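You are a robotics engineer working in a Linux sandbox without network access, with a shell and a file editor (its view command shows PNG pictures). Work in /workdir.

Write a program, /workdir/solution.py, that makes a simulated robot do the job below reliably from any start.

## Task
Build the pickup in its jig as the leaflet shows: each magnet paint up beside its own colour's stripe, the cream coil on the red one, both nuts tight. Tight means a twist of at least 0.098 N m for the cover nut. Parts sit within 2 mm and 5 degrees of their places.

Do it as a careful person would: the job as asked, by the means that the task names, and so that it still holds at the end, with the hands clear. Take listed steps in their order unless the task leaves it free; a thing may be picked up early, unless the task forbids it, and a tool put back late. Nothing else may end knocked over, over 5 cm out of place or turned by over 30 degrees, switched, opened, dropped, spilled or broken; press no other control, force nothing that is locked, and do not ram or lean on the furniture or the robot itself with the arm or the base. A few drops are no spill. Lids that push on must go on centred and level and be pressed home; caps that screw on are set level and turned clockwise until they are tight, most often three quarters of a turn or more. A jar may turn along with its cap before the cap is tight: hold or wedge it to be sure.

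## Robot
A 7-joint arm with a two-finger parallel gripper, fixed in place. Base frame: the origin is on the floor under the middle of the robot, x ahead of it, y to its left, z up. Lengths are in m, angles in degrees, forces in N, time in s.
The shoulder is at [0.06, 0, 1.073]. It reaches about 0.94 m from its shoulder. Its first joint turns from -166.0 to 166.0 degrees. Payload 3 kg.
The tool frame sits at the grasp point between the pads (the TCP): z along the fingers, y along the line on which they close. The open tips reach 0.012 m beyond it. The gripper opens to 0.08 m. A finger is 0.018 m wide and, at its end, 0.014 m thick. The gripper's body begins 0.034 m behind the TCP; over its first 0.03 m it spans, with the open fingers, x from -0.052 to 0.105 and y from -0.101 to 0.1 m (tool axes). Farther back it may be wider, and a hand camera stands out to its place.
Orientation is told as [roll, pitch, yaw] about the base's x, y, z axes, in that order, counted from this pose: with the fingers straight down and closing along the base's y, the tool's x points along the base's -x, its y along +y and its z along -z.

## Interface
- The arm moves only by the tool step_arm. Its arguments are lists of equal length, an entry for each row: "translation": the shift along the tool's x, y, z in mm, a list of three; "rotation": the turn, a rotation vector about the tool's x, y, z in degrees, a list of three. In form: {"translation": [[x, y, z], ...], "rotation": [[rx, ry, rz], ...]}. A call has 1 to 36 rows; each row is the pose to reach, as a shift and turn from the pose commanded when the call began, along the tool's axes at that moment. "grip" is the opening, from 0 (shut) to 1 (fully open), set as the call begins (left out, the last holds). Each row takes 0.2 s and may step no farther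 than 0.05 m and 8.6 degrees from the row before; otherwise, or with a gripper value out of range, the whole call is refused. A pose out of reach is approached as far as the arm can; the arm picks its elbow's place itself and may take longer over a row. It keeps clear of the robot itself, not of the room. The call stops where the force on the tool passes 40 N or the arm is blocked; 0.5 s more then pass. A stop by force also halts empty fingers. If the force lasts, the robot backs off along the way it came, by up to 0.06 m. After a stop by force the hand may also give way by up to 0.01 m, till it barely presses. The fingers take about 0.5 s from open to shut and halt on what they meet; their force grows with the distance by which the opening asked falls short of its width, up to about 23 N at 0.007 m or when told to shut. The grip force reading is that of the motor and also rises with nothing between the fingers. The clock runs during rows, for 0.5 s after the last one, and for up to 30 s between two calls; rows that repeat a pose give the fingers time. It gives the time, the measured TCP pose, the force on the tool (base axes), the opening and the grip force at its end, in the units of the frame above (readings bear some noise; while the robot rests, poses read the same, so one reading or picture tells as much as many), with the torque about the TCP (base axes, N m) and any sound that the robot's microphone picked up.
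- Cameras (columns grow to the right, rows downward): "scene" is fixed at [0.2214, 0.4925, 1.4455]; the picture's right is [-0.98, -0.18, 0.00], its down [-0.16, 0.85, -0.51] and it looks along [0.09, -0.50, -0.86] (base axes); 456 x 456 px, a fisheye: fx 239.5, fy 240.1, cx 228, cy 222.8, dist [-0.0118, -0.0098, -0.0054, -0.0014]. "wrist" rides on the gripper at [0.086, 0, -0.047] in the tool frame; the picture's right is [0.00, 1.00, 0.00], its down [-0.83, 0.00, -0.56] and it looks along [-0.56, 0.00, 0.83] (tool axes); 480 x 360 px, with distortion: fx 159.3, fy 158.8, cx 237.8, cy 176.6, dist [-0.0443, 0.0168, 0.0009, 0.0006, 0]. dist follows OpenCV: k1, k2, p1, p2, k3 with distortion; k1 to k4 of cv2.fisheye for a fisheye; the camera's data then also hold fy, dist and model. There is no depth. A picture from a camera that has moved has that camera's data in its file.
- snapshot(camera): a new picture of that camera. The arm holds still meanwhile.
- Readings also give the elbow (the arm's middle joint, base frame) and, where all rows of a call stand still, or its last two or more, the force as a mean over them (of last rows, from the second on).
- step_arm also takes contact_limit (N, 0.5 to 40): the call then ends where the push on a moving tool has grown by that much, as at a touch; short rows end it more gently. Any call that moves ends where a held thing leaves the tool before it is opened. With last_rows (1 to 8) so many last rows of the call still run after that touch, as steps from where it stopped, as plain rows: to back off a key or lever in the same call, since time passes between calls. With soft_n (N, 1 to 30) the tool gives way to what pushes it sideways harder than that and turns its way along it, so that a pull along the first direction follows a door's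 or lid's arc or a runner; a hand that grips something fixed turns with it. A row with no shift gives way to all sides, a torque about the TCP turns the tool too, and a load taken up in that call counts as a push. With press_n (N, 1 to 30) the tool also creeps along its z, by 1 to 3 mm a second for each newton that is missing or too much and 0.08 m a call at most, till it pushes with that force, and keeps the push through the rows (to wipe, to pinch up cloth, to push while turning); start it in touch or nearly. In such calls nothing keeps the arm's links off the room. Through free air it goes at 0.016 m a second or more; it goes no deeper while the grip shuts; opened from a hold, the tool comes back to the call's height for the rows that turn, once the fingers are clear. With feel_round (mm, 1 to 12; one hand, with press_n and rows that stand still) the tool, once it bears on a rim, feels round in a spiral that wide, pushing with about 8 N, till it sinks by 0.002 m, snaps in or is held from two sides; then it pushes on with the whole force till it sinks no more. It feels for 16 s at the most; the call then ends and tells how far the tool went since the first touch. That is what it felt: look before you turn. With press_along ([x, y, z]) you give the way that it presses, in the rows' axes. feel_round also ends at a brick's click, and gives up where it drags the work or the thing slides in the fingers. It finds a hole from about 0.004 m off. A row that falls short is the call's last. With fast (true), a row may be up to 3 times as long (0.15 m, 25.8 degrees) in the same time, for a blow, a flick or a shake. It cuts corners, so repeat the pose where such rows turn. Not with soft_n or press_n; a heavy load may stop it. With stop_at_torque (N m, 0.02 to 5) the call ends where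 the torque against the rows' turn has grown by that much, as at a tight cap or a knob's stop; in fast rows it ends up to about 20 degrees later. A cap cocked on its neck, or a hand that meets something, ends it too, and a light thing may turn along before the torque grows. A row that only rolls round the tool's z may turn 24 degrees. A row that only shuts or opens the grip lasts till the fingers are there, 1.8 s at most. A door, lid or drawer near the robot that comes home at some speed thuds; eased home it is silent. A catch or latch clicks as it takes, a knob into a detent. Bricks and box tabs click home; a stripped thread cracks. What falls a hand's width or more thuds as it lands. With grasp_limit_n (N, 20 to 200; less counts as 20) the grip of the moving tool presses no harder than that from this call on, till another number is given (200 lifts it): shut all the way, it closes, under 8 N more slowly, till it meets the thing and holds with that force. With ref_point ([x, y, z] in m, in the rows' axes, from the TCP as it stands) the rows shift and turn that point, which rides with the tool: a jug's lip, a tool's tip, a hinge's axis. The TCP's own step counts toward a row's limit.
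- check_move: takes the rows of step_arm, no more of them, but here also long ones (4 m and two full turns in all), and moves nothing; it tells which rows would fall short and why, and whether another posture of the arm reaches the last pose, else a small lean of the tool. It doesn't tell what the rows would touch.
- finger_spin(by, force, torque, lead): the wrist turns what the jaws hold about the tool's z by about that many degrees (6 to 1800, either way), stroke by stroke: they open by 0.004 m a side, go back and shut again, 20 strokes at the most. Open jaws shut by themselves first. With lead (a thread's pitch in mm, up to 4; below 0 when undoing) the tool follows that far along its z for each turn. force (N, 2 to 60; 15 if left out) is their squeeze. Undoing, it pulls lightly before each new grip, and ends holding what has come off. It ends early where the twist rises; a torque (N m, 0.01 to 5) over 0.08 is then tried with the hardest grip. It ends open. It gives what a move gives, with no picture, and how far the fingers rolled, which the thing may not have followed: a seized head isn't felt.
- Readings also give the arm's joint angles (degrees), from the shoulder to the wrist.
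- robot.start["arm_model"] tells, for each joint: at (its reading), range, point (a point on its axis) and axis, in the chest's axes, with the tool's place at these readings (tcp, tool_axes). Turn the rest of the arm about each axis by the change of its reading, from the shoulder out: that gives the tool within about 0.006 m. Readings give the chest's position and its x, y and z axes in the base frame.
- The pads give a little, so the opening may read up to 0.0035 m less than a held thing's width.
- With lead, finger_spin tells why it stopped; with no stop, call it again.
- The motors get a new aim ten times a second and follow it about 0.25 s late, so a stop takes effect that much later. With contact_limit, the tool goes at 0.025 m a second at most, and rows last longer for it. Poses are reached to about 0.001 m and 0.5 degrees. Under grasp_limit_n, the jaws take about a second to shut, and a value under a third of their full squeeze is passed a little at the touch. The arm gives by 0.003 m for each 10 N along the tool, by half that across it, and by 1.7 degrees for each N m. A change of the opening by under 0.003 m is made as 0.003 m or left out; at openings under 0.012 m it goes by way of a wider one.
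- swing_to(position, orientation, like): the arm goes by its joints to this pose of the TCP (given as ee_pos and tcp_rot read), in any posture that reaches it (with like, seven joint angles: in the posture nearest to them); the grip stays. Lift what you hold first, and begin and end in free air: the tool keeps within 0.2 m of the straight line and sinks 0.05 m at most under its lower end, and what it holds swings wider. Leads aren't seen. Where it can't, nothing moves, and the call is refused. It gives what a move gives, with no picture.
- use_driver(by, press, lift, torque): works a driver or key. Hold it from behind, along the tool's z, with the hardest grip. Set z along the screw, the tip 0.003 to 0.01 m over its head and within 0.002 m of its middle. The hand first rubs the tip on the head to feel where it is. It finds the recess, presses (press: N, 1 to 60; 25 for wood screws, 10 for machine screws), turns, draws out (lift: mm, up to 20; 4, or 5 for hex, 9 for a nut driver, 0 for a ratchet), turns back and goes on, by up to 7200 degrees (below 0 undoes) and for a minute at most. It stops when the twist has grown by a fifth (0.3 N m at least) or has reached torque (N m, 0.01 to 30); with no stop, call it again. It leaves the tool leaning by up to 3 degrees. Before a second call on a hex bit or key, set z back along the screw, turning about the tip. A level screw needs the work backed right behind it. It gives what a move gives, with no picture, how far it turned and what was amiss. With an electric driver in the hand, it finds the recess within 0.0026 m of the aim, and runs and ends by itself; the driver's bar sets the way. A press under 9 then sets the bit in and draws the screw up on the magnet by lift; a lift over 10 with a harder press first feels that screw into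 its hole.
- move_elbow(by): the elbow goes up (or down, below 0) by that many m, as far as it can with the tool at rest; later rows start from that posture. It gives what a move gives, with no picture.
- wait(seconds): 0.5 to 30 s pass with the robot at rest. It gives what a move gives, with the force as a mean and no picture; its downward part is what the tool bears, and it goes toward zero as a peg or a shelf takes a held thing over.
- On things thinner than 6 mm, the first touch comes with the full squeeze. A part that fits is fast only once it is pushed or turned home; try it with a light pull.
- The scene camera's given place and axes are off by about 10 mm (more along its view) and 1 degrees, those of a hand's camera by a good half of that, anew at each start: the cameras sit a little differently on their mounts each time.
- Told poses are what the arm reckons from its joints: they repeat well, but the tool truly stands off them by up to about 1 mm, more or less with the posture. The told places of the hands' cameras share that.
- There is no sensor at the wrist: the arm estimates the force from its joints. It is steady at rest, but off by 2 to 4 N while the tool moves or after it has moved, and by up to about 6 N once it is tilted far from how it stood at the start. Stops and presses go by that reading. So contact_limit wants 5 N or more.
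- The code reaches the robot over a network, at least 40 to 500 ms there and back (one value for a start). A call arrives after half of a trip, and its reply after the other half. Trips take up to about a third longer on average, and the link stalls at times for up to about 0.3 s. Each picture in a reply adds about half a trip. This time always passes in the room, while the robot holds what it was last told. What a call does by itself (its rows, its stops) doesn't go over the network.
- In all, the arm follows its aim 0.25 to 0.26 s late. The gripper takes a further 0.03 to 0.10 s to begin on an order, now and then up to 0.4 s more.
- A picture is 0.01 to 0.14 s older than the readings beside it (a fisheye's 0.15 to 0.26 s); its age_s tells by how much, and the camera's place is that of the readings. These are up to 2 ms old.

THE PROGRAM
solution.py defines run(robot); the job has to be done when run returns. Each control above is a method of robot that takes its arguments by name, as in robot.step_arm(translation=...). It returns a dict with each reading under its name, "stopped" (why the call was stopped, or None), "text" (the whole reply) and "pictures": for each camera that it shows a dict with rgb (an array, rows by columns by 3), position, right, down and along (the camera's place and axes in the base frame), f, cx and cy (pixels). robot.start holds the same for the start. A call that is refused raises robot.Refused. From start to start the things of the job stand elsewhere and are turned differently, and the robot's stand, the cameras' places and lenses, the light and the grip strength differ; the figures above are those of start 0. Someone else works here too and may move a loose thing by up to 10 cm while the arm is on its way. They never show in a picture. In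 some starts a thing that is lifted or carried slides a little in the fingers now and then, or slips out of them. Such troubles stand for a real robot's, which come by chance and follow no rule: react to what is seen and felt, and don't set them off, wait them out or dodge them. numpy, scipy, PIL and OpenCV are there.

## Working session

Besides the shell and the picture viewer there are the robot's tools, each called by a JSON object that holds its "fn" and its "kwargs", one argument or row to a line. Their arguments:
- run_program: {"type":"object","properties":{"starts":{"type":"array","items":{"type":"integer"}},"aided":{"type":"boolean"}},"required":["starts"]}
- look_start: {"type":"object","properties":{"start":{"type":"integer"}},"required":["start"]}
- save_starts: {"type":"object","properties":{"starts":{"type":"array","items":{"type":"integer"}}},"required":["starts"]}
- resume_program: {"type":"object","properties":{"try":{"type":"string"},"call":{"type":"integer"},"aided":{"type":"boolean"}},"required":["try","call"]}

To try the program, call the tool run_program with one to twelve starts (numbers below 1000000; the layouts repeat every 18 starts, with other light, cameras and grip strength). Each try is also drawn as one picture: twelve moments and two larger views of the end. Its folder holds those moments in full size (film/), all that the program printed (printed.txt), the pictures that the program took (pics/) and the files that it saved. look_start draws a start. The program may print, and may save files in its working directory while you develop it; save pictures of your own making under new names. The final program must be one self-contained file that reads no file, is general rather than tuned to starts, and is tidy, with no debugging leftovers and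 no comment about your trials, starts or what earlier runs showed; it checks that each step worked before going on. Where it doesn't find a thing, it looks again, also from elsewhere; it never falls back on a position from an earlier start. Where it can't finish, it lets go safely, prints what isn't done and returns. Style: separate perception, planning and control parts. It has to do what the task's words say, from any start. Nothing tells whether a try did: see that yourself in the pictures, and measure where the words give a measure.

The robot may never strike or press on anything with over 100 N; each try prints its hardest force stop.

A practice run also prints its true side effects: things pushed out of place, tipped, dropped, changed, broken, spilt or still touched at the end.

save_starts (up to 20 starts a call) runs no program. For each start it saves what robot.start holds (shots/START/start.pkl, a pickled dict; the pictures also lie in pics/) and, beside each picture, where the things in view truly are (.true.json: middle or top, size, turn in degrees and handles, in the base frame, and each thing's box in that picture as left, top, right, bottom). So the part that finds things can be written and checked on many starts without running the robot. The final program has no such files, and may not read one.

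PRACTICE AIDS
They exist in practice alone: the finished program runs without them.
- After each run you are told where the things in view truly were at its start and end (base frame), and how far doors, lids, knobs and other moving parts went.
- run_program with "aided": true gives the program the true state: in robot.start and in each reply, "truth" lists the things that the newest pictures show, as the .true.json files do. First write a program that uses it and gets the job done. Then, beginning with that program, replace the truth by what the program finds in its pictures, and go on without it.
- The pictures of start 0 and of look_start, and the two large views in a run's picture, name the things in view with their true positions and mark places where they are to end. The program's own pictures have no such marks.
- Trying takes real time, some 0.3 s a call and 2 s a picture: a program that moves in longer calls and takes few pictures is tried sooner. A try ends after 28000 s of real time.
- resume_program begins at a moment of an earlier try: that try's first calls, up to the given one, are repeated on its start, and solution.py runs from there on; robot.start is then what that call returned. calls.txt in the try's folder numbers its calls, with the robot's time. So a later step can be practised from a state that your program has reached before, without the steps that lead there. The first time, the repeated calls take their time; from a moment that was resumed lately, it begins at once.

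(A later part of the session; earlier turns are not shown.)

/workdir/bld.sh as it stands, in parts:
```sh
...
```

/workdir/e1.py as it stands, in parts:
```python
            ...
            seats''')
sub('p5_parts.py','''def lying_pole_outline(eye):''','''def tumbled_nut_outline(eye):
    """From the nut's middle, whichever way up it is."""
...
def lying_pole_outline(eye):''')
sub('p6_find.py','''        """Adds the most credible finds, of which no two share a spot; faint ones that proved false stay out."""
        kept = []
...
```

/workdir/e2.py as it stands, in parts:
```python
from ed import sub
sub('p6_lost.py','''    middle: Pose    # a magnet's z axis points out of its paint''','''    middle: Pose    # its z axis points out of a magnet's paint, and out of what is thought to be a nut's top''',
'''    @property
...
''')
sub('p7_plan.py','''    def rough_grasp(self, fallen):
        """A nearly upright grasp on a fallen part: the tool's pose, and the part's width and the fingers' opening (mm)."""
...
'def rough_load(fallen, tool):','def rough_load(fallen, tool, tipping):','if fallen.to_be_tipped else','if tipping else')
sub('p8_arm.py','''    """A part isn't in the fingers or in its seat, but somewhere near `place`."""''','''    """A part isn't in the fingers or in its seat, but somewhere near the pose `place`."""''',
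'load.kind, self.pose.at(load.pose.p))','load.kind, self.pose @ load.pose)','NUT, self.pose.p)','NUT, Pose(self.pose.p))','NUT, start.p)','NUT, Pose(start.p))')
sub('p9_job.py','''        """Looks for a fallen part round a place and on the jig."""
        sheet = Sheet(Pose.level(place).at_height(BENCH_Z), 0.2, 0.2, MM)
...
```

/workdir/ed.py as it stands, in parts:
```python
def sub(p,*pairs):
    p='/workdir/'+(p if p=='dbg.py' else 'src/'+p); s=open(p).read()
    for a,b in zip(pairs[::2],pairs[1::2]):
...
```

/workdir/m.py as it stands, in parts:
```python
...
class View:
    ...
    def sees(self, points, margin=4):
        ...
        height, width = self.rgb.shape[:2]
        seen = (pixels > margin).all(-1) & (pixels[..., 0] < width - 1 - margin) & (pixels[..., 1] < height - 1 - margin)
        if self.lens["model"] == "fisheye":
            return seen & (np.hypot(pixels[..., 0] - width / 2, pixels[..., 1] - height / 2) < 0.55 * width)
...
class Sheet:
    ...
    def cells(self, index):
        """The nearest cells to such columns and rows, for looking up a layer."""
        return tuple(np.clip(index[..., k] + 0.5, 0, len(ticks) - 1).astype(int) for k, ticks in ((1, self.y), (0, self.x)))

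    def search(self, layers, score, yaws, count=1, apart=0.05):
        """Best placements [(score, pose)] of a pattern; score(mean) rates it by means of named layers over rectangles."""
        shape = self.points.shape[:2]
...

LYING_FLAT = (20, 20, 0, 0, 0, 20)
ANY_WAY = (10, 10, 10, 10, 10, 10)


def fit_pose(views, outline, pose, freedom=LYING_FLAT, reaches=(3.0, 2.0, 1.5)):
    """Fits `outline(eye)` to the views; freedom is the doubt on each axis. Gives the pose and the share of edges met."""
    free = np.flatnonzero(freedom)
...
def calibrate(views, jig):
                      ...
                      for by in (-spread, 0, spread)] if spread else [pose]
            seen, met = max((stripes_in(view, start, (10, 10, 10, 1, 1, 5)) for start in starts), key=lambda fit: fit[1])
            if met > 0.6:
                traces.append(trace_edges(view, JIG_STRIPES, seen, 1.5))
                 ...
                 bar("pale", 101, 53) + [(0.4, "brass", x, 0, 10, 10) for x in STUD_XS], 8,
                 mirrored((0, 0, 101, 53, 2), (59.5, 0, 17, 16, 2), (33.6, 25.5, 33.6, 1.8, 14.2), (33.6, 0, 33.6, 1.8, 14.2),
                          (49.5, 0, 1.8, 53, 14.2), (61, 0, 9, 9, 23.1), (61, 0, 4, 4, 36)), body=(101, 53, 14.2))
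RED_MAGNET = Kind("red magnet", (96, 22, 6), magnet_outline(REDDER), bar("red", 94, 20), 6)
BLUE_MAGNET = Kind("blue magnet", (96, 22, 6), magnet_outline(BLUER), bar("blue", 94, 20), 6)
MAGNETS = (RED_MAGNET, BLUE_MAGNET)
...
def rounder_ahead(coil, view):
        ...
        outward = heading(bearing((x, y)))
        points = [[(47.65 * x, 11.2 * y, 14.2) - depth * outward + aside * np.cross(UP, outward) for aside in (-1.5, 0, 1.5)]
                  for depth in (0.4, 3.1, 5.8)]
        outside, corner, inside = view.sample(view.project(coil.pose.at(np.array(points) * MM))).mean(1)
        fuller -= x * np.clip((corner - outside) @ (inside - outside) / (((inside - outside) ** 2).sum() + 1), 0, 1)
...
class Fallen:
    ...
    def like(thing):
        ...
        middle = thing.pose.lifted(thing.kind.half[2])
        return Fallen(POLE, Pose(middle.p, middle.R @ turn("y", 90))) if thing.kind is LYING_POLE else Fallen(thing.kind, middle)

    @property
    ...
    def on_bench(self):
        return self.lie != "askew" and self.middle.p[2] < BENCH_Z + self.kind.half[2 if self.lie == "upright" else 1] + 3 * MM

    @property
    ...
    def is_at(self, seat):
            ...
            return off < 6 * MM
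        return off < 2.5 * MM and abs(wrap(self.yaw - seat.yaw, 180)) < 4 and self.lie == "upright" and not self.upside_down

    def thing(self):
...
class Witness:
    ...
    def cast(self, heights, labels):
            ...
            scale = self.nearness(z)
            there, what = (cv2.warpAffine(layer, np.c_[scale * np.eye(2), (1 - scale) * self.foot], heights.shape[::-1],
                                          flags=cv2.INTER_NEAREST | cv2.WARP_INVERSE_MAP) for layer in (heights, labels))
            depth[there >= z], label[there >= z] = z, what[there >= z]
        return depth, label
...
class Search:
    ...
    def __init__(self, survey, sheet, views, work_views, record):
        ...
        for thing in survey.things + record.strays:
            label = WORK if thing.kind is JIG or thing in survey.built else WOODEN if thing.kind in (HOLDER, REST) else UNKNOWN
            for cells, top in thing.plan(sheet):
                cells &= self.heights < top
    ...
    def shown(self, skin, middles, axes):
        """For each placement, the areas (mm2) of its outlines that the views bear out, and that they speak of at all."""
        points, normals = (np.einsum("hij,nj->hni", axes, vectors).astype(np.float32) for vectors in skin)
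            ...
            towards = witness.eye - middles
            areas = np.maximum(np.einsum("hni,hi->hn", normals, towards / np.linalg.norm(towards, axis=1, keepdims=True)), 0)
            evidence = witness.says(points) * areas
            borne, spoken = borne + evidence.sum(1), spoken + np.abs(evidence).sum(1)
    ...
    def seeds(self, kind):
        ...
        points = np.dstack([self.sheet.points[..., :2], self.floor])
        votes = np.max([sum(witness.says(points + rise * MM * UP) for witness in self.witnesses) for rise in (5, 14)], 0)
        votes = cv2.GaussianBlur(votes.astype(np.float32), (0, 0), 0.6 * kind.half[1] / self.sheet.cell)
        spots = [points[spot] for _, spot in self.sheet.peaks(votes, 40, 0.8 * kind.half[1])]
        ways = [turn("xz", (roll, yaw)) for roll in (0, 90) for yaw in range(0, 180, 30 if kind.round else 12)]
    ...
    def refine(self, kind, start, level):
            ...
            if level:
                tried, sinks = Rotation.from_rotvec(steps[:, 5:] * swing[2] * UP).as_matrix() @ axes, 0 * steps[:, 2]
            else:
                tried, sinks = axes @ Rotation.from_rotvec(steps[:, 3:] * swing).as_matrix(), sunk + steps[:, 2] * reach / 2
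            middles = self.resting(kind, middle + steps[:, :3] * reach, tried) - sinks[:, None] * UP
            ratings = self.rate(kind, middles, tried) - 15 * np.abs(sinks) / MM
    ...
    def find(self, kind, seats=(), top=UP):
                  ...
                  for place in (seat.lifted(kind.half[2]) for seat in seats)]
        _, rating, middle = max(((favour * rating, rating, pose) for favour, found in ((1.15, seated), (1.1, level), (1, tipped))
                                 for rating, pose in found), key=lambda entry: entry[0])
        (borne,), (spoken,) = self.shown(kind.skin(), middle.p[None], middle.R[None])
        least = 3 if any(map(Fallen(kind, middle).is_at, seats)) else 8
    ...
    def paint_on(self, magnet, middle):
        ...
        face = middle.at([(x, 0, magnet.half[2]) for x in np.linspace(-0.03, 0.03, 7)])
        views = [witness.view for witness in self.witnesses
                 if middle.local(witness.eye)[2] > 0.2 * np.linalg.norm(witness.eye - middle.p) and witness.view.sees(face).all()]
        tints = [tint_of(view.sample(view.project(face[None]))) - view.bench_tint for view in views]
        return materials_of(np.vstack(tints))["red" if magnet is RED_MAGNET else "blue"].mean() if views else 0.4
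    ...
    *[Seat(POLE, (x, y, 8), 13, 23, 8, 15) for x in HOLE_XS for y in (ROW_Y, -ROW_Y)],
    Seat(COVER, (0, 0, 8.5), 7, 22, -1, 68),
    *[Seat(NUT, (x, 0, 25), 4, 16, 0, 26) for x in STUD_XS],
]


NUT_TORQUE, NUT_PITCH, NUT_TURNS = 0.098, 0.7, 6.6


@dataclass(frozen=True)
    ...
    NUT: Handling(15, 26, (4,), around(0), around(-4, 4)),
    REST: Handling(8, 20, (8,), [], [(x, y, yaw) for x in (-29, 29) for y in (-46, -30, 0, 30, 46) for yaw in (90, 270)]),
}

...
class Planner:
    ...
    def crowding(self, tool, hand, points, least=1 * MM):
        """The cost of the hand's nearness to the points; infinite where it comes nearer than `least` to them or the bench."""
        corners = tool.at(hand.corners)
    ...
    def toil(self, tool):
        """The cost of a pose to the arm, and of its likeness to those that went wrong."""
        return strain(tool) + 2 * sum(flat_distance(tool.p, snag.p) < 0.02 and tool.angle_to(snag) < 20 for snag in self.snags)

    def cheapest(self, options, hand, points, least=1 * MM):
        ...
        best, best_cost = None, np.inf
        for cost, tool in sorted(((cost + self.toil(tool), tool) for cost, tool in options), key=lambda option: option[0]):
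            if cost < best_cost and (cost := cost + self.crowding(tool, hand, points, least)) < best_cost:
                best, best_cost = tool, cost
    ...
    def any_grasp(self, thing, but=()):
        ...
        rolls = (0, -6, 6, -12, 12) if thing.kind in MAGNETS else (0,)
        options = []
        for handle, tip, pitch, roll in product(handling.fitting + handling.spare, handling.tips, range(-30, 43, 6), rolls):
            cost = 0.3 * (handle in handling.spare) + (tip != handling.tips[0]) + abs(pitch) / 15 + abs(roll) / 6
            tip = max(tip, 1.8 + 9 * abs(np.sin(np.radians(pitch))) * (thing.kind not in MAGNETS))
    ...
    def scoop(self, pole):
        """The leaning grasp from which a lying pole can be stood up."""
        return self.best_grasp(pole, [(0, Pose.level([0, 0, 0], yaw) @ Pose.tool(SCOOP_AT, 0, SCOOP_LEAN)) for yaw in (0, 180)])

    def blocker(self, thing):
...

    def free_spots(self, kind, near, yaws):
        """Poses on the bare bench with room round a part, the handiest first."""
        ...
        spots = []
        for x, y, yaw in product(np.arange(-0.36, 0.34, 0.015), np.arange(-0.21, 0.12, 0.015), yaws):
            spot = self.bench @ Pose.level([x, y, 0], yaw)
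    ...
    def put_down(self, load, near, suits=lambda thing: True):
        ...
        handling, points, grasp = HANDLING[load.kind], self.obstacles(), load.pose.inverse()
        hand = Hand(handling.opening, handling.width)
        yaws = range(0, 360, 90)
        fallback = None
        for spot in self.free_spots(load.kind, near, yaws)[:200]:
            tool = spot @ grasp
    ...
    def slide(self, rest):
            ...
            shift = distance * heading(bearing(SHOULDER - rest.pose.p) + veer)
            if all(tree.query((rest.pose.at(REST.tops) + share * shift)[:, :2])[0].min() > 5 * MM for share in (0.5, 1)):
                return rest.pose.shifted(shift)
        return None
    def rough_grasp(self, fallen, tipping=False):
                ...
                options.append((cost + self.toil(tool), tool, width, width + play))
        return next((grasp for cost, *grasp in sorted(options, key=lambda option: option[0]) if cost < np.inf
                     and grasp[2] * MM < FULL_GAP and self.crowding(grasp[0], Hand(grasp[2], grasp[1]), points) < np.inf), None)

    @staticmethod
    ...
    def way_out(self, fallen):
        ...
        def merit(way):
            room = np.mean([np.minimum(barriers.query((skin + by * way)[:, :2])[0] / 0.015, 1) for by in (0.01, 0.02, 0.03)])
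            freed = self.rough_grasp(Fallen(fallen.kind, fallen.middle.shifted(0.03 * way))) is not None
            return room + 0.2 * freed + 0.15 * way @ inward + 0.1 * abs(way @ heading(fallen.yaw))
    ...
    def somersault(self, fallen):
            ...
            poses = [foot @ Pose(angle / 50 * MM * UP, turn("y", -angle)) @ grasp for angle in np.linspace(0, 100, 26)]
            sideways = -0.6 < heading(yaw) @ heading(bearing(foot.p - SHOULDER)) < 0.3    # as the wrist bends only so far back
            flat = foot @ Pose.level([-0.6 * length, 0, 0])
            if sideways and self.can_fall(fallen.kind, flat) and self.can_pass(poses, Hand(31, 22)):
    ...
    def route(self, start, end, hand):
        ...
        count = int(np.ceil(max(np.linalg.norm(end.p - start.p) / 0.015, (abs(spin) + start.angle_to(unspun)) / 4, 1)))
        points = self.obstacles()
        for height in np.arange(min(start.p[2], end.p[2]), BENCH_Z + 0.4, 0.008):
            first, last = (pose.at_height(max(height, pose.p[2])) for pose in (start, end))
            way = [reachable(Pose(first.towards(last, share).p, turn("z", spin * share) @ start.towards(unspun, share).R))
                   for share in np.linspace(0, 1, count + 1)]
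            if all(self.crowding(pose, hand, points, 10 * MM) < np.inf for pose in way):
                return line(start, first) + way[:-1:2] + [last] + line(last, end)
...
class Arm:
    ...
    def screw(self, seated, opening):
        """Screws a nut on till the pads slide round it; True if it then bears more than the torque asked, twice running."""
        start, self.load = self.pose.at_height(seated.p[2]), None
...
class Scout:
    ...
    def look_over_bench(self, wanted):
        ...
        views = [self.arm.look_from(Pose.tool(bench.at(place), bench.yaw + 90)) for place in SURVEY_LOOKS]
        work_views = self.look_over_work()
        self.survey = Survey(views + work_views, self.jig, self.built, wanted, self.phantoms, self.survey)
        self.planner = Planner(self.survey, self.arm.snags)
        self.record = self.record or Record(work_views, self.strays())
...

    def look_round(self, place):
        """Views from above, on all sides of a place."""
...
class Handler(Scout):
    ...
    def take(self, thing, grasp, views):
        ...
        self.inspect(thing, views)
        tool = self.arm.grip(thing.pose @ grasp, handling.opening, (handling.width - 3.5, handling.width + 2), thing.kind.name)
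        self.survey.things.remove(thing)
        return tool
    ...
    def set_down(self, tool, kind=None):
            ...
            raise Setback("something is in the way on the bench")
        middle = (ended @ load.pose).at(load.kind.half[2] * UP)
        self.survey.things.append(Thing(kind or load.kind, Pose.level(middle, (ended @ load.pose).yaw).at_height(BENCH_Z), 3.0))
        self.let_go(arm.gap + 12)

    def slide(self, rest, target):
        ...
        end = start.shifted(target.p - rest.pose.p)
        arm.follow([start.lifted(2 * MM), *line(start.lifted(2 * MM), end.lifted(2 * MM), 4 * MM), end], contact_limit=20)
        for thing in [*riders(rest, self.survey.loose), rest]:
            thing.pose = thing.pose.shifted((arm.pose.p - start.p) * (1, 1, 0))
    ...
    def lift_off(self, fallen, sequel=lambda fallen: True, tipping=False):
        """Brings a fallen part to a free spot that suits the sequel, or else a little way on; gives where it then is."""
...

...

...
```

```bash
cd /workdir && cat ed.py && cat > /tmp/tidy.py <<'E'
import sys; sys.path.insert(0,'/workdir')
from ed import sub
sub('p2_view.py',
'''        seen = (pixels > margin).all(-1) & (pixels[..., 0] < width - 1 - margin) & (pixels[..., 1] < height - 1 - margin)
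''','''        seen = ((pixels > margin) & (pixels < (width - 1 - margin, height - 1 - margin))).all(-1)
''',
'''        return tuple(np.clip(index[..., k] + 0.5, 0, len(ticks) - 1).astype(int) for k, ticks in ((1, self.y), (0, self.x)))
''','''        return tuple(np.clip(index[..., k] + 0.5, 0, len(ticks) - 1).astype(int)
                     for k, ticks in ((1, self.y), (0, self.x)))
''',
'''"""Best placements [(score, pose)] of a pattern; score(mean) rates it by means of named layers over rectangles."""''',
'''"""Best placements [(score, pose)] of a pattern, which score(mean) rates by layers' means over rectangles."""''')
sub('p3_edges.py',
'''"""Fits `outline(eye)` to the views; freedom is the doubt on each axis. Gives the pose and the share of edges met."""''',
'''"""Fits `outline(eye)` to the views, with such doubt on each axis; gives the pose and the share of edges met."""''',
'''LYING_FLAT = (20, 20, 0, 0, 0, 20)
ANY_WAY = (10, 10, 10, 10, 10, 10)


def fit_pose(views, outline, pose, freedom=LYING_FLAT, reaches=(3.0, 2.0, 1.5)):''',
'''def fit_pose(views, outline, pose, freedom, reaches=(3.0, 2.0, 1.5)):''')
sub('p4_jig.py',
'''            seen, met = max((stripes_in(view, start, (10, 10, 10, 1, 1, 5)) for start in starts), key=lambda fit: fit[1])
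''','''            fits = [stripes_in(view, start, (10, 10, 10, 1, 1, 5)) for start in starts]
            seen, met = max(fits, key=lambda fit: fit[1])
''')
sub('p5_parts.py',
'''                 mirrored((0, 0, 101, 53, 2), (59.5, 0, 17, 16, 2), (33.6, 25.5, 33.6, 1.8, 14.2), (33.6, 0, 33.6, 1.8, 14.2),
                          (49.5, 0, 1.8, 53, 14.2), (61, 0, 9, 9, 23.1), (61, 0, 4, 4, 36)), body=(101, 53, 14.2))
''','''                 mirrored((0, 0, 101, 53, 2), (59.5, 0, 17, 16, 2), (33.6, 25.5, 33.6, 1.8, 14.2),
                          (33.6, 0, 33.6, 1.8, 14.2), (49.5, 0, 1.8, 53, 14.2), (61, 0, 9, 9, 23.1), (61, 0, 4, 4, 36)),
                 body=(101, 53, 14.2))
''')
sub('p6_find.py',
'''        points = [[(47.65 * x, 11.2 * y, 14.2) - depth * outward + aside * np.cross(UP, outward) for aside in (-1.5, 0, 1.5)]
                  for depth in (0.4, 3.1, 5.8)]
''','''        points = [[(47.65 * x, 11.2 * y, 14.2) - depth * outward + aside * np.cross(UP, outward)
                   for aside in (-1.5, 0, 1.5)] for depth in (0.4, 3.1, 5.8)]
''')
sub('p6_lost.py',
'''        return Fallen(POLE, Pose(middle.p, middle.R @ turn("y", 90))) if thing.kind is LYING_POLE else Fallen(thing.kind, middle)
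''','''        if thing.kind is LYING_POLE:
            middle = Pose(middle.p, middle.R @ turn("y", 90))
        return Fallen(thing.kind.part, middle)
''',
'''        return self.lie != "askew" and self.middle.p[2] < BENCH_Z + self.kind.half[2 if self.lie == "upright" else 1] + 3 * MM
''','''        height = self.kind.half[2 if self.lie == "upright" else 1]
        return self.lie != "askew" and self.middle.p[2] < BENCH_Z + height + 3 * MM
''',
'''        return off < 2.5 * MM and abs(wrap(self.yaw - seat.yaw, 180)) < 4 and self.lie == "upright" and not self.upside_down
''','''        level = self.lie == "upright" and not self.upside_down
        return level and off < 2.5 * MM and abs(wrap(self.yaw - seat.yaw, 180)) < 4
''',
'''            there, what = (cv2.warpAffine(layer, np.c_[scale * np.eye(2), (1 - scale) * self.foot], heights.shape[::-1],
                                          flags=cv2.INTER_NEAREST | cv2.WARP_INVERSE_MAP) for layer in (heights, labels))
''','''            zoom, flags = np.c_[scale * np.eye(2), (1 - scale) * self.foot], cv2.INTER_NEAREST | cv2.WARP_INVERSE_MAP
            there, what = (cv2.warpAffine(layer, zoom, heights.shape[::-1], flags=flags) for layer in (heights, labels))
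''',
'''            label = WORK if thing.kind is JIG or thing in survey.built else WOODEN if thing.kind in (HOLDER, REST) else UNKNOWN
''','''            label = WORK if thing in survey.built else {JIG: WORK, HOLDER: WOODEN, REST: WOODEN}.get(thing.kind, UNKNOWN)
''',
'''"""For each placement, the areas (mm2) of its outlines that the views bear out, and that they speak of at all."""''',
'''"""For each placement, the areas (mm2) of its outlines that the views bear out, and that they speak of."""''',
'''            areas = np.maximum(np.einsum("hni,hi->hn", normals, towards / np.linalg.norm(towards, axis=1, keepdims=True)), 0)
''','''            towards /= np.linalg.norm(towards, axis=1, keepdims=True)
            areas = np.maximum(np.einsum("hni,hi->hn", normals, towards), 0)
''',
'''        votes = np.max([sum(witness.says(points + rise * MM * UP) for witness in self.witnesses) for rise in (5, 14)], 0)
''','''        votes = np.max([sum(witness.says(points + rise * MM * UP) for witness in self.witnesses)
                        for rise in (5, 14)], 0)
''',
'''                tried, sinks = Rotation.from_rotvec(steps[:, 5:] * swing[2] * UP).as_matrix() @ axes, 0 * steps[:, 2]
            else:
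                tried, sinks = axes @ Rotation.from_rotvec(steps[:, 3:] * swing).as_matrix(), sunk + steps[:, 2] * reach / 2
''','''                tried = Rotation.from_rotvec(steps[:, 5:] * swing[2] * UP).as_matrix() @ axes
                sinks = np.zeros(len(steps))
            else:
                tried = axes @ Rotation.from_rotvec(steps[:, 3:] * swing).as_matrix()
                sinks = sunk + steps[:, 2] * reach / 2
''',
'''        _, rating, middle = max(((favour * rating, rating, pose) for favour, found in ((1.15, seated), (1.1, level), (1, tipped))
                                 for rating, pose in found), key=lambda entry: entry[0])
''','''        options = [(favour * rating, rating, pose) for favour, found in ((1.15, seated), (1.1, level), (1, tipped))
                   for rating, pose in found]
        _, rating, middle = max(options, key=lambda option: option[0])
''',
'''        views = [witness.view for witness in self.witnesses
                 if middle.local(witness.eye)[2] > 0.2 * np.linalg.norm(witness.eye - middle.p) and witness.view.sees(face).all()]
''','''        views = [witness.view for witness in self.witnesses if witness.view.sees(face).all()
                 and middle.local(witness.eye)[2] > 0.2 * np.linalg.norm(witness.eye - middle.p)]
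''')
sub('p7_plan.py',
'''    REST: Handling(8, 20, (8,), [], [(x, y, yaw) for x in (-29, 29) for y in (-46, -30, 0, 30, 46) for yaw in (90, 270)]),
''','''    REST: Handling(8, 20, (8,), [], list(product((-29, 29), (-46, -30, 0, 30, 46), (90, 270)))),
''',
'''"""The cost of the hand's nearness to the points; infinite where it comes nearer than `least` to them or the bench."""''',
'''"""The cost of the hand's nearness to the points; infinite within `least` of them or of the bench."""''',
'''        return strain(tool) + 2 * sum(flat_distance(tool.p, snag.p) < 0.02 and tool.angle_to(snag) < 20 for snag in self.snags)
''','''        alike = sum(flat_distance(tool.p, snag.p) < 0.02 and tool.angle_to(snag) < 20 for snag in self.snags)
        return strain(tool) + 2 * alike
''',
'''        for cost, tool in sorted(((cost + self.toil(tool), tool) for cost, tool in options), key=lambda option: option[0]):
''','''        options = [(cost + self.toil(tool), tool) for cost, tool in options]
        for cost, tool in sorted(options, key=lambda option: option[0]):
''',
'''        options = []
        for handle, tip, pitch, roll in product(handling.fitting + handling.spare, handling.tips, range(-30, 43, 6), rolls):
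''','''        handles, options = handling.fitting + handling.spare, []
        for handle, tip, pitch, roll in product(handles, handling.tips, range(-30, 43, 6), rolls):
''',
'''        return self.best_grasp(pole, [(0, Pose.level([0, 0, 0], yaw) @ Pose.tool(SCOOP_AT, 0, SCOOP_LEAN)) for yaw in (0, 180)])
''','''        grasp = Pose.tool(SCOOP_AT, 0, SCOOP_LEAN)
        return self.best_grasp(pole, [(0, Pose.level([0, 0, 0], yaw) @ grasp) for yaw in (0, 180)])
''',
'''            if all(tree.query((rest.pose.at(REST.tops) + share * shift)[:, :2])[0].min() > 5 * MM for share in (0.5, 1)):
''','''            swept = np.vstack([rest.pose.at(REST.tops) + share * shift for share in (0.5, 1)])
            if tree.query(swept[:, :2])[0].min() > 5 * MM:
''',
'''        return next((grasp for cost, *grasp in sorted(options, key=lambda option: option[0]) if cost < np.inf
                     and grasp[2] * MM < FULL_GAP and self.crowding(grasp[0], Hand(grasp[2], grasp[1]), points) < np.inf), None)
''','''        for cost, tool, width, opening in sorted(options, key=lambda option: option[0]):
            if opening * MM < FULL_GAP and cost < np.inf and self.crowding(tool, Hand(opening, width), points) < np.inf:
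                return tool, width, opening
        return None
''',
'''            room = np.mean([np.minimum(barriers.query((skin + by * way)[:, :2])[0] / 0.015, 1) for by in (0.01, 0.02, 0.03)])
''','''            swept = np.vstack([skin + by * way for by in (0.01, 0.02, 0.03)])
            room = np.minimum(barriers.query(swept[:, :2])[0] / 0.015, 1).mean()
''',
'''            sideways = -0.6 < heading(yaw) @ heading(bearing(foot.p - SHOULDER)) < 0.3    # as the wrist bends only so far back
''','''            # The wrist bends only so far back, so the magnet has to fall across the arm's line.
            sideways = -0.6 < heading(yaw) @ heading(bearing(foot.p - SHOULDER)) < 0.3
''',
'''            way = [reachable(Pose(first.towards(last, share).p, turn("z", spin * share) @ start.towards(unspun, share).R))
                   for share in np.linspace(0, 1, count + 1)]
''','''            way = [reachable(Pose(first.towards(last, share).p, R)) for share, R in zip(shares, axes)]
''',
'''        points = self.obstacles()
        for height in np.arange(min(start.p[2]''','''        shares, points = np.linspace(0, 1, count + 1), self.obstacles()
        axes = [turn("z", spin * share) @ start.towards(unspun, share).R for share in shares]
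        for height in np.arange(min(start.p[2]''',
'''    def free_spots(self, kind, near, yaws):''','''    def free_spots(self, kind, near):''',
'''np.arange(-0.21, 0.12, 0.015), yaws):''','''np.arange(-0.21, 0.12, 0.015), range(0, 360, 90)):''',
'''        hand = Hand(handling.opening, handling.width)
        yaws = range(0, 360, 90)
        fallback = None
        for spot in self.free_spots(load.kind, near, yaws)[:200]:''','''        hand, fallback = Hand(handling.opening, handling.width), None
        for spot in self.free_spots(load.kind, near)[:200]:''',
'''    Seat(COVER, (0, 0, 8.5), 7, 22, -1, 68),
    *[Seat(NUT, (x, 0, 25), 4, 16, 0, 26) for x in STUD_XS],
]


NUT_TORQUE, NUT_PITCH, NUT_TURNS = 0.098, 0.7, 6.6
''','''    Seat(COVER, (0, 0, 8.5), 7, 22, -1, 68),
    *[Seat(NUT, (x, 0, 25), 4, 16, 0, 26) for x in STUD_XS],
]

NUT_TORQUE = 0.098    # N m, for a tight nut
NUT_PITCH = 0.7
NUT_TURNS = 6.6       # from the thread's start to the cover
''')
sub('p8_arm.py',
'''"""Screws a nut on till the pads slide round it; True if it then bears more than the torque asked, twice running."""''',
'''"""Screws a nut on till the pads slide round it; True if it then bears more than the torque asked, twice."""''')
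sub('p9_job.py',
'''        tool = self.arm.grip(thing.pose @ grasp, handling.opening, (handling.width - 3.5, handling.width + 2), thing.kind.name)
''','''        widths = (handling.width - 3.5, handling.width + 2)
        tool = self.arm.grip(thing.pose @ grasp, handling.opening, widths, thing.kind.name)
''',
'''        middle = (ended @ load.pose).at(load.kind.half[2] * UP)
        self.survey.things.append(Thing(kind or load.kind, Pose.level(middle, (ended @ load.pose).yaw).at_height(BENCH_Z), 3.0))
''','''        held = ended @ load.pose
        foot = Pose.level(held.at(load.kind.half[2] * UP), held.yaw).at_height(BENCH_Z)
        self.survey.things.append(Thing(kind or load.kind, foot, 3.0))
''',
'''        arm.follow([start.lifted(2 * MM), *line(start.lifted(2 * MM), end.lifted(2 * MM), 4 * MM), end], contact_limit=20)
''','''        way = [pose.lifted(2 * MM) for pose in (start, *line(start, end, 4 * MM))]
        arm.follow(way + [end], contact_limit=20)
''',
'''"""Brings a fallen part to a free spot that suits the sequel, or else a little way on; gives where it then is."""''',
'''"""Brings a fallen part to a free spot that suits the sequel, or else a little way on; gives its new place."""''',
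'''            coil = min((thing for thing in self.built if thing.kind in COILS), key=lambda c: flat_distance(c.pose.p, place.p))
            return coil.pose @ Pose.level([seat.at[0] * MM, 0, 0])
''','''            coils = [thing.pose for thing in self.built if thing.kind in COILS]
            return min(coils, key=lambda coil: flat_distance(coil.p, place.p)) @ Pose.level([seat.at[0] * MM, 0, 0])
''',
'''"""Tightens the nut on its stud; one whose thread doesn't take is upside down, and comes off to be turned over."""''',
'''"""Tightens the nut on its stud; one whose thread doesn't take is upside down, and comes off to be turned."""''',
'''        views = self.look_over_work()
        if not seat.kind.small and not seated_pose(Thing(seat.kind, place), [anchored(view, self.jig) for view in views]):
''','''        views = self.look_over_work()
        if not seat.kind.small and not seated_pose(Thing(seat.kind, place), self.anchor(views)):
''',
'''        views = [anchored(view, self.jig) for view in views]
        for thing in self.built:''','''        views = self.anchor(views)
        for thing in self.built:''',
'''    def look_round(self, place):''','''    def anchor(self, views):
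        return [anchored(view, self.jig) for view in views]

    def look_round(self, place):''')
E
python3 /tmp/tidy.py && sh mk.sh && grep -n '.\{121,\}' src/p[0-9]_*.py | cut -c1-175; grep -n "fit_pose(" m.py; python3 -c "import m"; python3 -m pyflakes m.py 2>&1 | head
```

```text
def sub(p,*pairs):
    p='/workdir/'+(p if p=='dbg.py' else 'src/'+p); s=open(p).read()
    for a,b in zip(pairs[::2],pairs[1::2]):
        assert a in s,(p,a); s=s.replace(a,b)
    open(p,'w').write(s)
src/p6_lost.py:126:            label = WORK if thing in survey.built else {JIG: WORK, HOLDER: WOODEN, REST: WOODEN}.get(thing.kind, UNKNOWN)
382:def fit_pose(views, outline, pose, freedom, reaches=(3.0, 2.0, 1.5)):
455:    seen, met = fit_pose([view], lambda eye: JIG_STRIPES, jig, (1, 1, 0.7, 0.25, 0.25, 0.25), (5, 3, 2))
463:    return fit_pose([view], lambda eye: JIG_STRIPES, pose, freedom, (7, 5, 3, 2))
770:                pose, met = fit_pose(views, kind.outline, pose.at_height(level),
890:    return fit_pose(views, kind.outline, thing.pose, (10, 10, 0, 0, 0, 0 if kind.round else 10), (5, 3, 2, 1.5))
908:    pose, met = fit_pose(views, outline, thing.pose, (3, 3, 0, 0, 0, 3), (5, 3, 2, 1.5))
1129:        pose, met = max((fit_pose(views, tumbled_nut_outline, start, (3, 3, 3, 20, 20, 0)) for start in starts),
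python3.13: No module named pyflakes
```

```bash
cd /workdir && python3 - <<'E'
from ed import sub
sub('p6_lost.py','''        for thing in survey.things + record.strays:
            label = WORK if thing in survey.built else {JIG: WORK, HOLDER: WOODEN, REST: WOODEN}.get(thing.kind, UNKNOWN)
''','''        fixtures = {JIG: WORK, HOLDER: WOODEN, REST: WOODEN}
        for thing in survey.things + record.strays:
            label = WORK if thing in survey.built else fixtures.get(thing.kind, UNKNOWN)
''')
E
sh bld.sh && python3 -c "import ast;ast.parse(open('solution.py').read())" && tail -3 solution.py && df -h /workdir | tail -1 && du -sh runs
```

```text
        from collections import Counter
        builtins.print([f'{v}x {k[:70]}' for k,v in Counter(NOTES).items()])
        builtins.print('END todo',len(JOB[0].todo),'calls',TAP[0].n,'pics',len(LOG),'t',TAP[0].last['time_s'],'MB',__import__('resource').getrusage(0).ru_maxrss//1000,'cpu',round(time.process_time()))
/dev/vda        252G  7.6G   74G  10% /
6.1G	runs
```

{"fn": "run_program", "kwargs": {
  "starts": [1044,1046,1047,1049,1050,1052],
  "aided": true
}}

```text
start 1044: the program ran to its end; ended at 1853 s after 862 calls; force stops 1, the hardest at 40 N; side effects: none; picture: runs/035_start1044/film.png
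truly, at the start (base frame, m): baseplate middle [0.313, 0.402, 0.758], turned 144.0 degrees; red magnet middle [0.283, 0.62, 0.757], turned -43.0 degrees; cream coil middle [0.411, 0.239, 0.747], turned 138.0 degrees; blue magnet middle [0.32, 0.66, 0.757], turned -43.0 degrees; black coil middle [0.494, 0.247, 0.747], turned 145.0 degrees; pole piece middle [0.211, 0.412, 0.75], turned -146.0 degrees; pole piece middle [0.179, 0.473, 0.75], turned 177.0 degrees; pole piece middle [0.153, 0.457, 0.75], turned -82.0 degrees; pole piece middle [0.1, 0.58, 0.75], turned 120.0 degrees; pole piece middle [0.119, 0.517, 0.75], turned 156.0 degrees; pole piece middle [0.343, 0.776, 0.75], turned 97.0 degrees; pole piece middle [0.091, 0.618, 0.75], turned 150.0 degrees; pole piece middle [0.369, 0.305, 0.75], turned 88.0 degrees; pickup cover middle [0.572, 0.373, 0.748], turned -9.0 degrees; cover nut middle [0.704, 0.417, 0.745], turned -130.0 degrees; cover nut middle [0.742, 0.382, 0.745], turned 174.0 degrees
truly, at the end (base frame, m): baseplate middle [0.423, 0.472, 0.77], turned 135.0 degrees; pickup cover middle [0.422, 0.473, 0.769], turned -45.0 degrees; cover nut middle [0.466, 0.43, 0.783], turned -108.0 degrees; cover nut middle [0.379, 0.515, 0.783], turned -44.0 degrees; pickup leaflet middle [0.614, 0.664, 0.873], turned -48.0 degrees; magnet rest middle [0.302, 0.64, 0.747], turned -43.0 degrees; pole holder middle [0.218, 0.557, 0.748], turned -45.0 degrees; burnt valve middle [0.658, 0.209, 0.786], turned -45.0 degrees; valve holder middle [0.658, 0.209, 0.75], turned -41.0 degrees
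["1x Setback: the cover isn't where it was seen", '1x The pickup is built.']
END todo 0 calls 862 pics 303 t 1853.2 MB 573 cpu 62

start 1046: the program ran to its end; ended at 1402 s after 798 calls; force stops 1, the hardest at 40 N; side effects: none; picture: runs/035_start1046/film.png
truly, at the start (base frame, m): baseplate middle [0.467, 0.143, 0.758], turned -57.0 degrees; red magnet middle [0.447, 0.437, 0.757], turned -38.0 degrees; cream coil middle [0.676, -0.031, 0.747], turned -66.0 degrees; blue magnet middle [0.48, 0.479, 0.757], turned -38.0 degrees; black coil middle [0.591, 0.067, 0.747], turned 93.0 degrees; pole piece middle [0.314, 0.457, 0.75], turned -130.0 degrees; pole piece middle [0.243, 0.38, 0.75], turned 52.0 degrees; pole piece middle [0.345, 0.207, 0.75], turned 108.0 degrees; pole piece middle [0.349, 0.447, 0.75], turned -108.0 degrees; pole piece middle [0.408, 0.226, 0.75], turned -31.0 degrees; pole piece middle [0.564, 0.239, 0.762], turned -143.0 degrees; pole piece middle [0.615, 0.18, 0.762], turned -169.0 degrees; pickup cover middle [0.736, 0.166, 0.748], turned -37.0 degrees; pole holder middle [0.359, 0.345, 0.748], turned -45.0 degrees; magnet rest middle [0.463, 0.458, 0.747], turned -38.0 degrees; pickup leaflet middle [0.736, 0.512, 0.873], turned -44.0 degrees
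truly, at the end (base frame, m): baseplate middle [0.564, 0.26, 0.77], turned -45.0 degrees; pickup cover middle [0.564, 0.261, 0.769], turned -45.0 degrees; cover nut middle [0.521, 0.303, 0.783], turned -27.0 degrees; cover nut middle [0.608, 0.218, 0.783], turned -46.0 degrees; pickup leaflet middle [0.736, 0.512, 0.873], turned -44.0 degrees; magnet rest middle [0.463, 0.458, 0.747], turned -38.0 degrees; pole holder middle [0.359, 0.345, 0.748], turned -45.0 degrees; burnt valve middle [0.799, -0.003, 0.786], turned -45.0 degrees; valve holder middle [0.799, -0.003, 0.75], turned -41.0 degrees
['1x The pickup is built.']
END todo 0 calls 798 pics 276 t 1401.9 MB 433 cpu 56

start 1047: the program ran to its end; ended at 2188 s after 1162 calls; force stops 1, the hardest at 40 N; side effects: none; picture: runs/035_start1047/film.png
truly, at the start (base frame, m): baseplate middle [0.593, 0.153, 0.758], turned 21.0 degrees; red magnet middle [0.747, 0.446, 0.757], turned -103.0 degrees; cream coil middle [0.606, -0.092, 0.747], turned 38.0 degrees; blue magnet middle [0.8, 0.434, 0.757], turned -103.0 degrees; black coil middle [0.619, 0.032, 0.747], turned 122.0 degrees; pole piece middle [0.6, 0.518, 0.75], turned 31.0 degrees; pole piece middle [0.564, 0.249, 0.75], turned 94.0 degrees; pole piece middle [0.655, 0.23, 0.75], turned 152.0 degrees; pole piece middle [0.579, 0.325, 0.75], turned 46.0 degrees; pole piece middle [0.752, 0.176, 0.762], turned -132.0 degrees; pole piece middle [0.566, 0.485, 0.75], turned -107.0 degrees; pole piece middle [0.558, -0.019, 0.75], turned 164.0 degrees; pickup cover middle [0.753, -0.033, 0.748], turned 82.0 degrees; cover nut middle [0.868, 0.174, 0.745], turned -112.0 degrees; cover nut middle [0.894, 0.07, 0.745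], turned 125.0 degrees; pole holder middle [0.648, 0.39, 0.748], turned -90.0 degrees
truly, at the end (base frame, m): baseplate middle [0.733, 0.185, 0.77], turned 90.0 degrees; pickup cover middle [0.733, 0.185, 0.769], turned -89.0 degrees; cover nut middle [0.732, 0.246, 0.783], turned -122.0 degrees; cover nut middle [0.734, 0.124, 0.783], turned 114.0 degrees; pickup leaflet middle [1.035, 0.117, 0.873], turned -94.0 degrees; pole holder middle [0.648, 0.39, 0.748], turned -90.0 degrees; magnet rest middle [0.773, 0.44, 0.747], turned -103.0 degrees; burnt valve middle [0.713, -0.167, 0.786], turned -90.0 degrees; valve holder middle [0.713, -0.167, 0.75], turned -86.0 degrees
['2x SLIP pole piece step 13', '2x Setback: the pole piece has slipped from the fingers', '2x Setback: the fingers shut to 0 mm on the pole piece', '1x The pickup is built.']
END todo 0 calls 1162 pics 423 t 2187.6 MB 666 cpu 122

start 1049: the program ran to its end; ended at 1645 s after 835 calls; force stops 2, the hardest at 40 N; side effects: none; picture: runs/035_start1049/film.png
truly, at the start (base frame, m): baseplate middle [0.504, 0.247, 0.758], turned -96.0 degrees; red magnet middle [0.734, 0.499, 0.757], turned -91.0 degrees; cream coil middle [0.515, 0.011, 0.747], turned 144.0 degrees; blue magnet middle [0.788, 0.498, 0.757], turned -91.0 degrees; black coil middle [0.491, 0.119, 0.747], turned -177.0 degrees; pole piece middle [0.633, 0.236, 0.762], turned 139.0 degrees; pole piece middle [0.632, 0.613, 0.75], turned -81.0 degrees; pole piece middle [0.747, 0.315, 0.75], turned -144.0 degrees; pole piece middle [0.456, 0.492, 0.75], turned 73.0 degrees; pole piece middle [0.47, 0.576, 0.75], turned 99.0 degrees; pole piece middle [0.447, 0.44, 0.75], turned -151.0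 degrees; pole piece middle [0.434, 0.207, 0.75], turned 161.0 degrees; pole piece middle [0.674, 0.502, 0.75], turned 57.0 degrees; pole piece middle [0.537, 0.155, 0.75], turned 134.0 degrees; pole piece middle [0.562, 0.37, 0.75], turned 102.0 degrees; pickup cover middle [0.668, 0.08, 0.748], turned -56.0 degrees
truly, at the end (base frame, m): baseplate middle [0.633, 0.285, 0.77], turned -90.0 degrees; pickup cover middle [0.632, 0.285, 0.769], turned -90.0 degrees; cover nut middle [0.633, 0.346, 0.783], turned -6.0 degrees; cover nut middle [0.633, 0.224, 0.783], turned 32.0 degrees; pickup leaflet middle [0.929, 0.192, 0.873], turned -101.0 degrees; magnet rest middle [0.743, 0.488, 0.747], turned -92.0 degrees; pole holder middle [0.548, 0.49, 0.748], turned -90.0 degrees; burnt valve middle [0.613, -0.067, 0.786], turned -90.0 degrees; valve holder middle [0.613, -0.067, 0.75], turned -86.0 degrees
['1x The pickup is built.']
END todo 0 calls 835 pics 289 t 1644.5 MB 436 cpu 57

start 1050: the program ran to its end; ended at 1714 s after 874 calls; force stops 0; side effects: none; picture: runs/035_start1050/film.png
truly, at the start (base frame, m): baseplate middle [0.356, 0.314, 0.758], turned -5.0 degrees; red magnet middle [0.379, 0.57, 0.757], turned -45.0 degrees; cream coil middle [0.629, 0.083, 0.747], turned 78.0 degrees; blue magnet middle [0.417, 0.608, 0.757], turned -45.0 degrees; black coil middle [0.49, 0.202, 0.747], turned -70.0 degrees; pole piece middle [0.244, 0.403, 0.75], turned 52.0 degrees; pole piece middle [0.315, 0.561, 0.75], turned -2.0 degrees; pickup cover middle [0.645, 0.262, 0.748], turned -58.0 degrees; pole holder middle [0.289, 0.486, 0.748], turned -45.0 degrees; magnet rest middle [0.398, 0.589, 0.747], turned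 -45.0 degrees
truly, at the end (base frame, m): baseplate middle [0.494, 0.401, 0.77], turned -45.0 degrees; pickup cover middle [0.494, 0.402, 0.769], turned -44.0 degrees; cover nut middle [0.537, 0.358, 0.783], turned 14.0 degrees; cover nut middle [0.45, 0.444, 0.783], turned -157.0 degrees; pickup leaflet middle [0.75, 0.584, 0.873], turned -49.0 degrees; magnet rest middle [0.398, 0.589, 0.747], turned -45.0 degrees; pole holder middle [0.289, 0.486, 0.748], turned -45.0 degrees; burnt valve middle [0.728, 0.138, 0.786], turned -45.0 degrees; valve holder middle [0.728, 0.138, 0.75], turned -41.0 degrees
['1x Setback: the fingers shut to 0 mm on the nut', '1x The pickup is built.']
END todo 0 calls 874 pics 301 t 1713.6 MB 561 cpu 66

start 1052: the program ran to its end; ended at 1400 s after 736 calls; force stops 0; side effects: none; picture: runs/035_start1052/film.png
truly, at the start (base frame, m): baseplate middle [0.436, 0.238, 0.758], turned 173.0 degrees; red magnet middle [0.461, 0.519, 0.757], turned -26.0 degrees; cream coil middle [0.584, 0.106, 0.747], turned -14.0 degrees; blue magnet middle [0.485, 0.568, 0.757], turned -26.0 degrees; black coil middle [0.666, 0.122, 0.747], turned 129.0 degrees; pole piece middle [0.628, 0.468, 0.75], turned -101.0 degrees; pole piece middle [0.648, 0.503, 0.75], turned -163.0 degrees; pole piece middle [0.588, 0.422, 0.75], turned 7.0 degrees; pole piece middle [0.528, 0.165, 0.75], turned -19.0 degrees; pole piece middle [0.407, 0.467, 0.75], turned 87.0 degrees; pole piece middle [0.373, 0.487, 0.75], turned -3.0 degrees; pole piece middle [0.376, 0.311, 0.75], turned -17.0 degrees; pole piece middle [0.671, 0.467, 0.75], turned -121.0 degrees; pole piece middle [0.56, 0.246, 0.75], turned 39.0 degrees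; pole piece middle [0.705, 0.401, 0.75], turned -74.0 degrees; pickup cover middle [0.728, 0.189, 0.748], turned -40.0 degrees
truly, at the end (base frame, m): baseplate middle [0.564, 0.33, 0.77], turned -45.0 degrees; pickup cover middle [0.564, 0.33, 0.769], turned 135.0 degrees; cover nut middle [0.607, 0.287, 0.783], turned 16.0 degrees; cover nut middle [0.521, 0.374, 0.783], turned 46.0 degrees; pickup leaflet middle [0.7, 0.624, 0.873], turned -46.0 degrees; magnet rest middle [0.473, 0.543, 0.747], turned -26.0 degrees; pole holder middle [0.359, 0.416, 0.748], turned -45.0 degrees; burnt valve middle [0.799, 0.068, 0.786], turned -45.0 degrees; valve holder middle [0.799, 0.068, 0.75], turned -41.0 degrees
['1x The pickup is built.']
END todo 0 calls 736 pics 252 t 1400.2 MB 435 cpu 47
```

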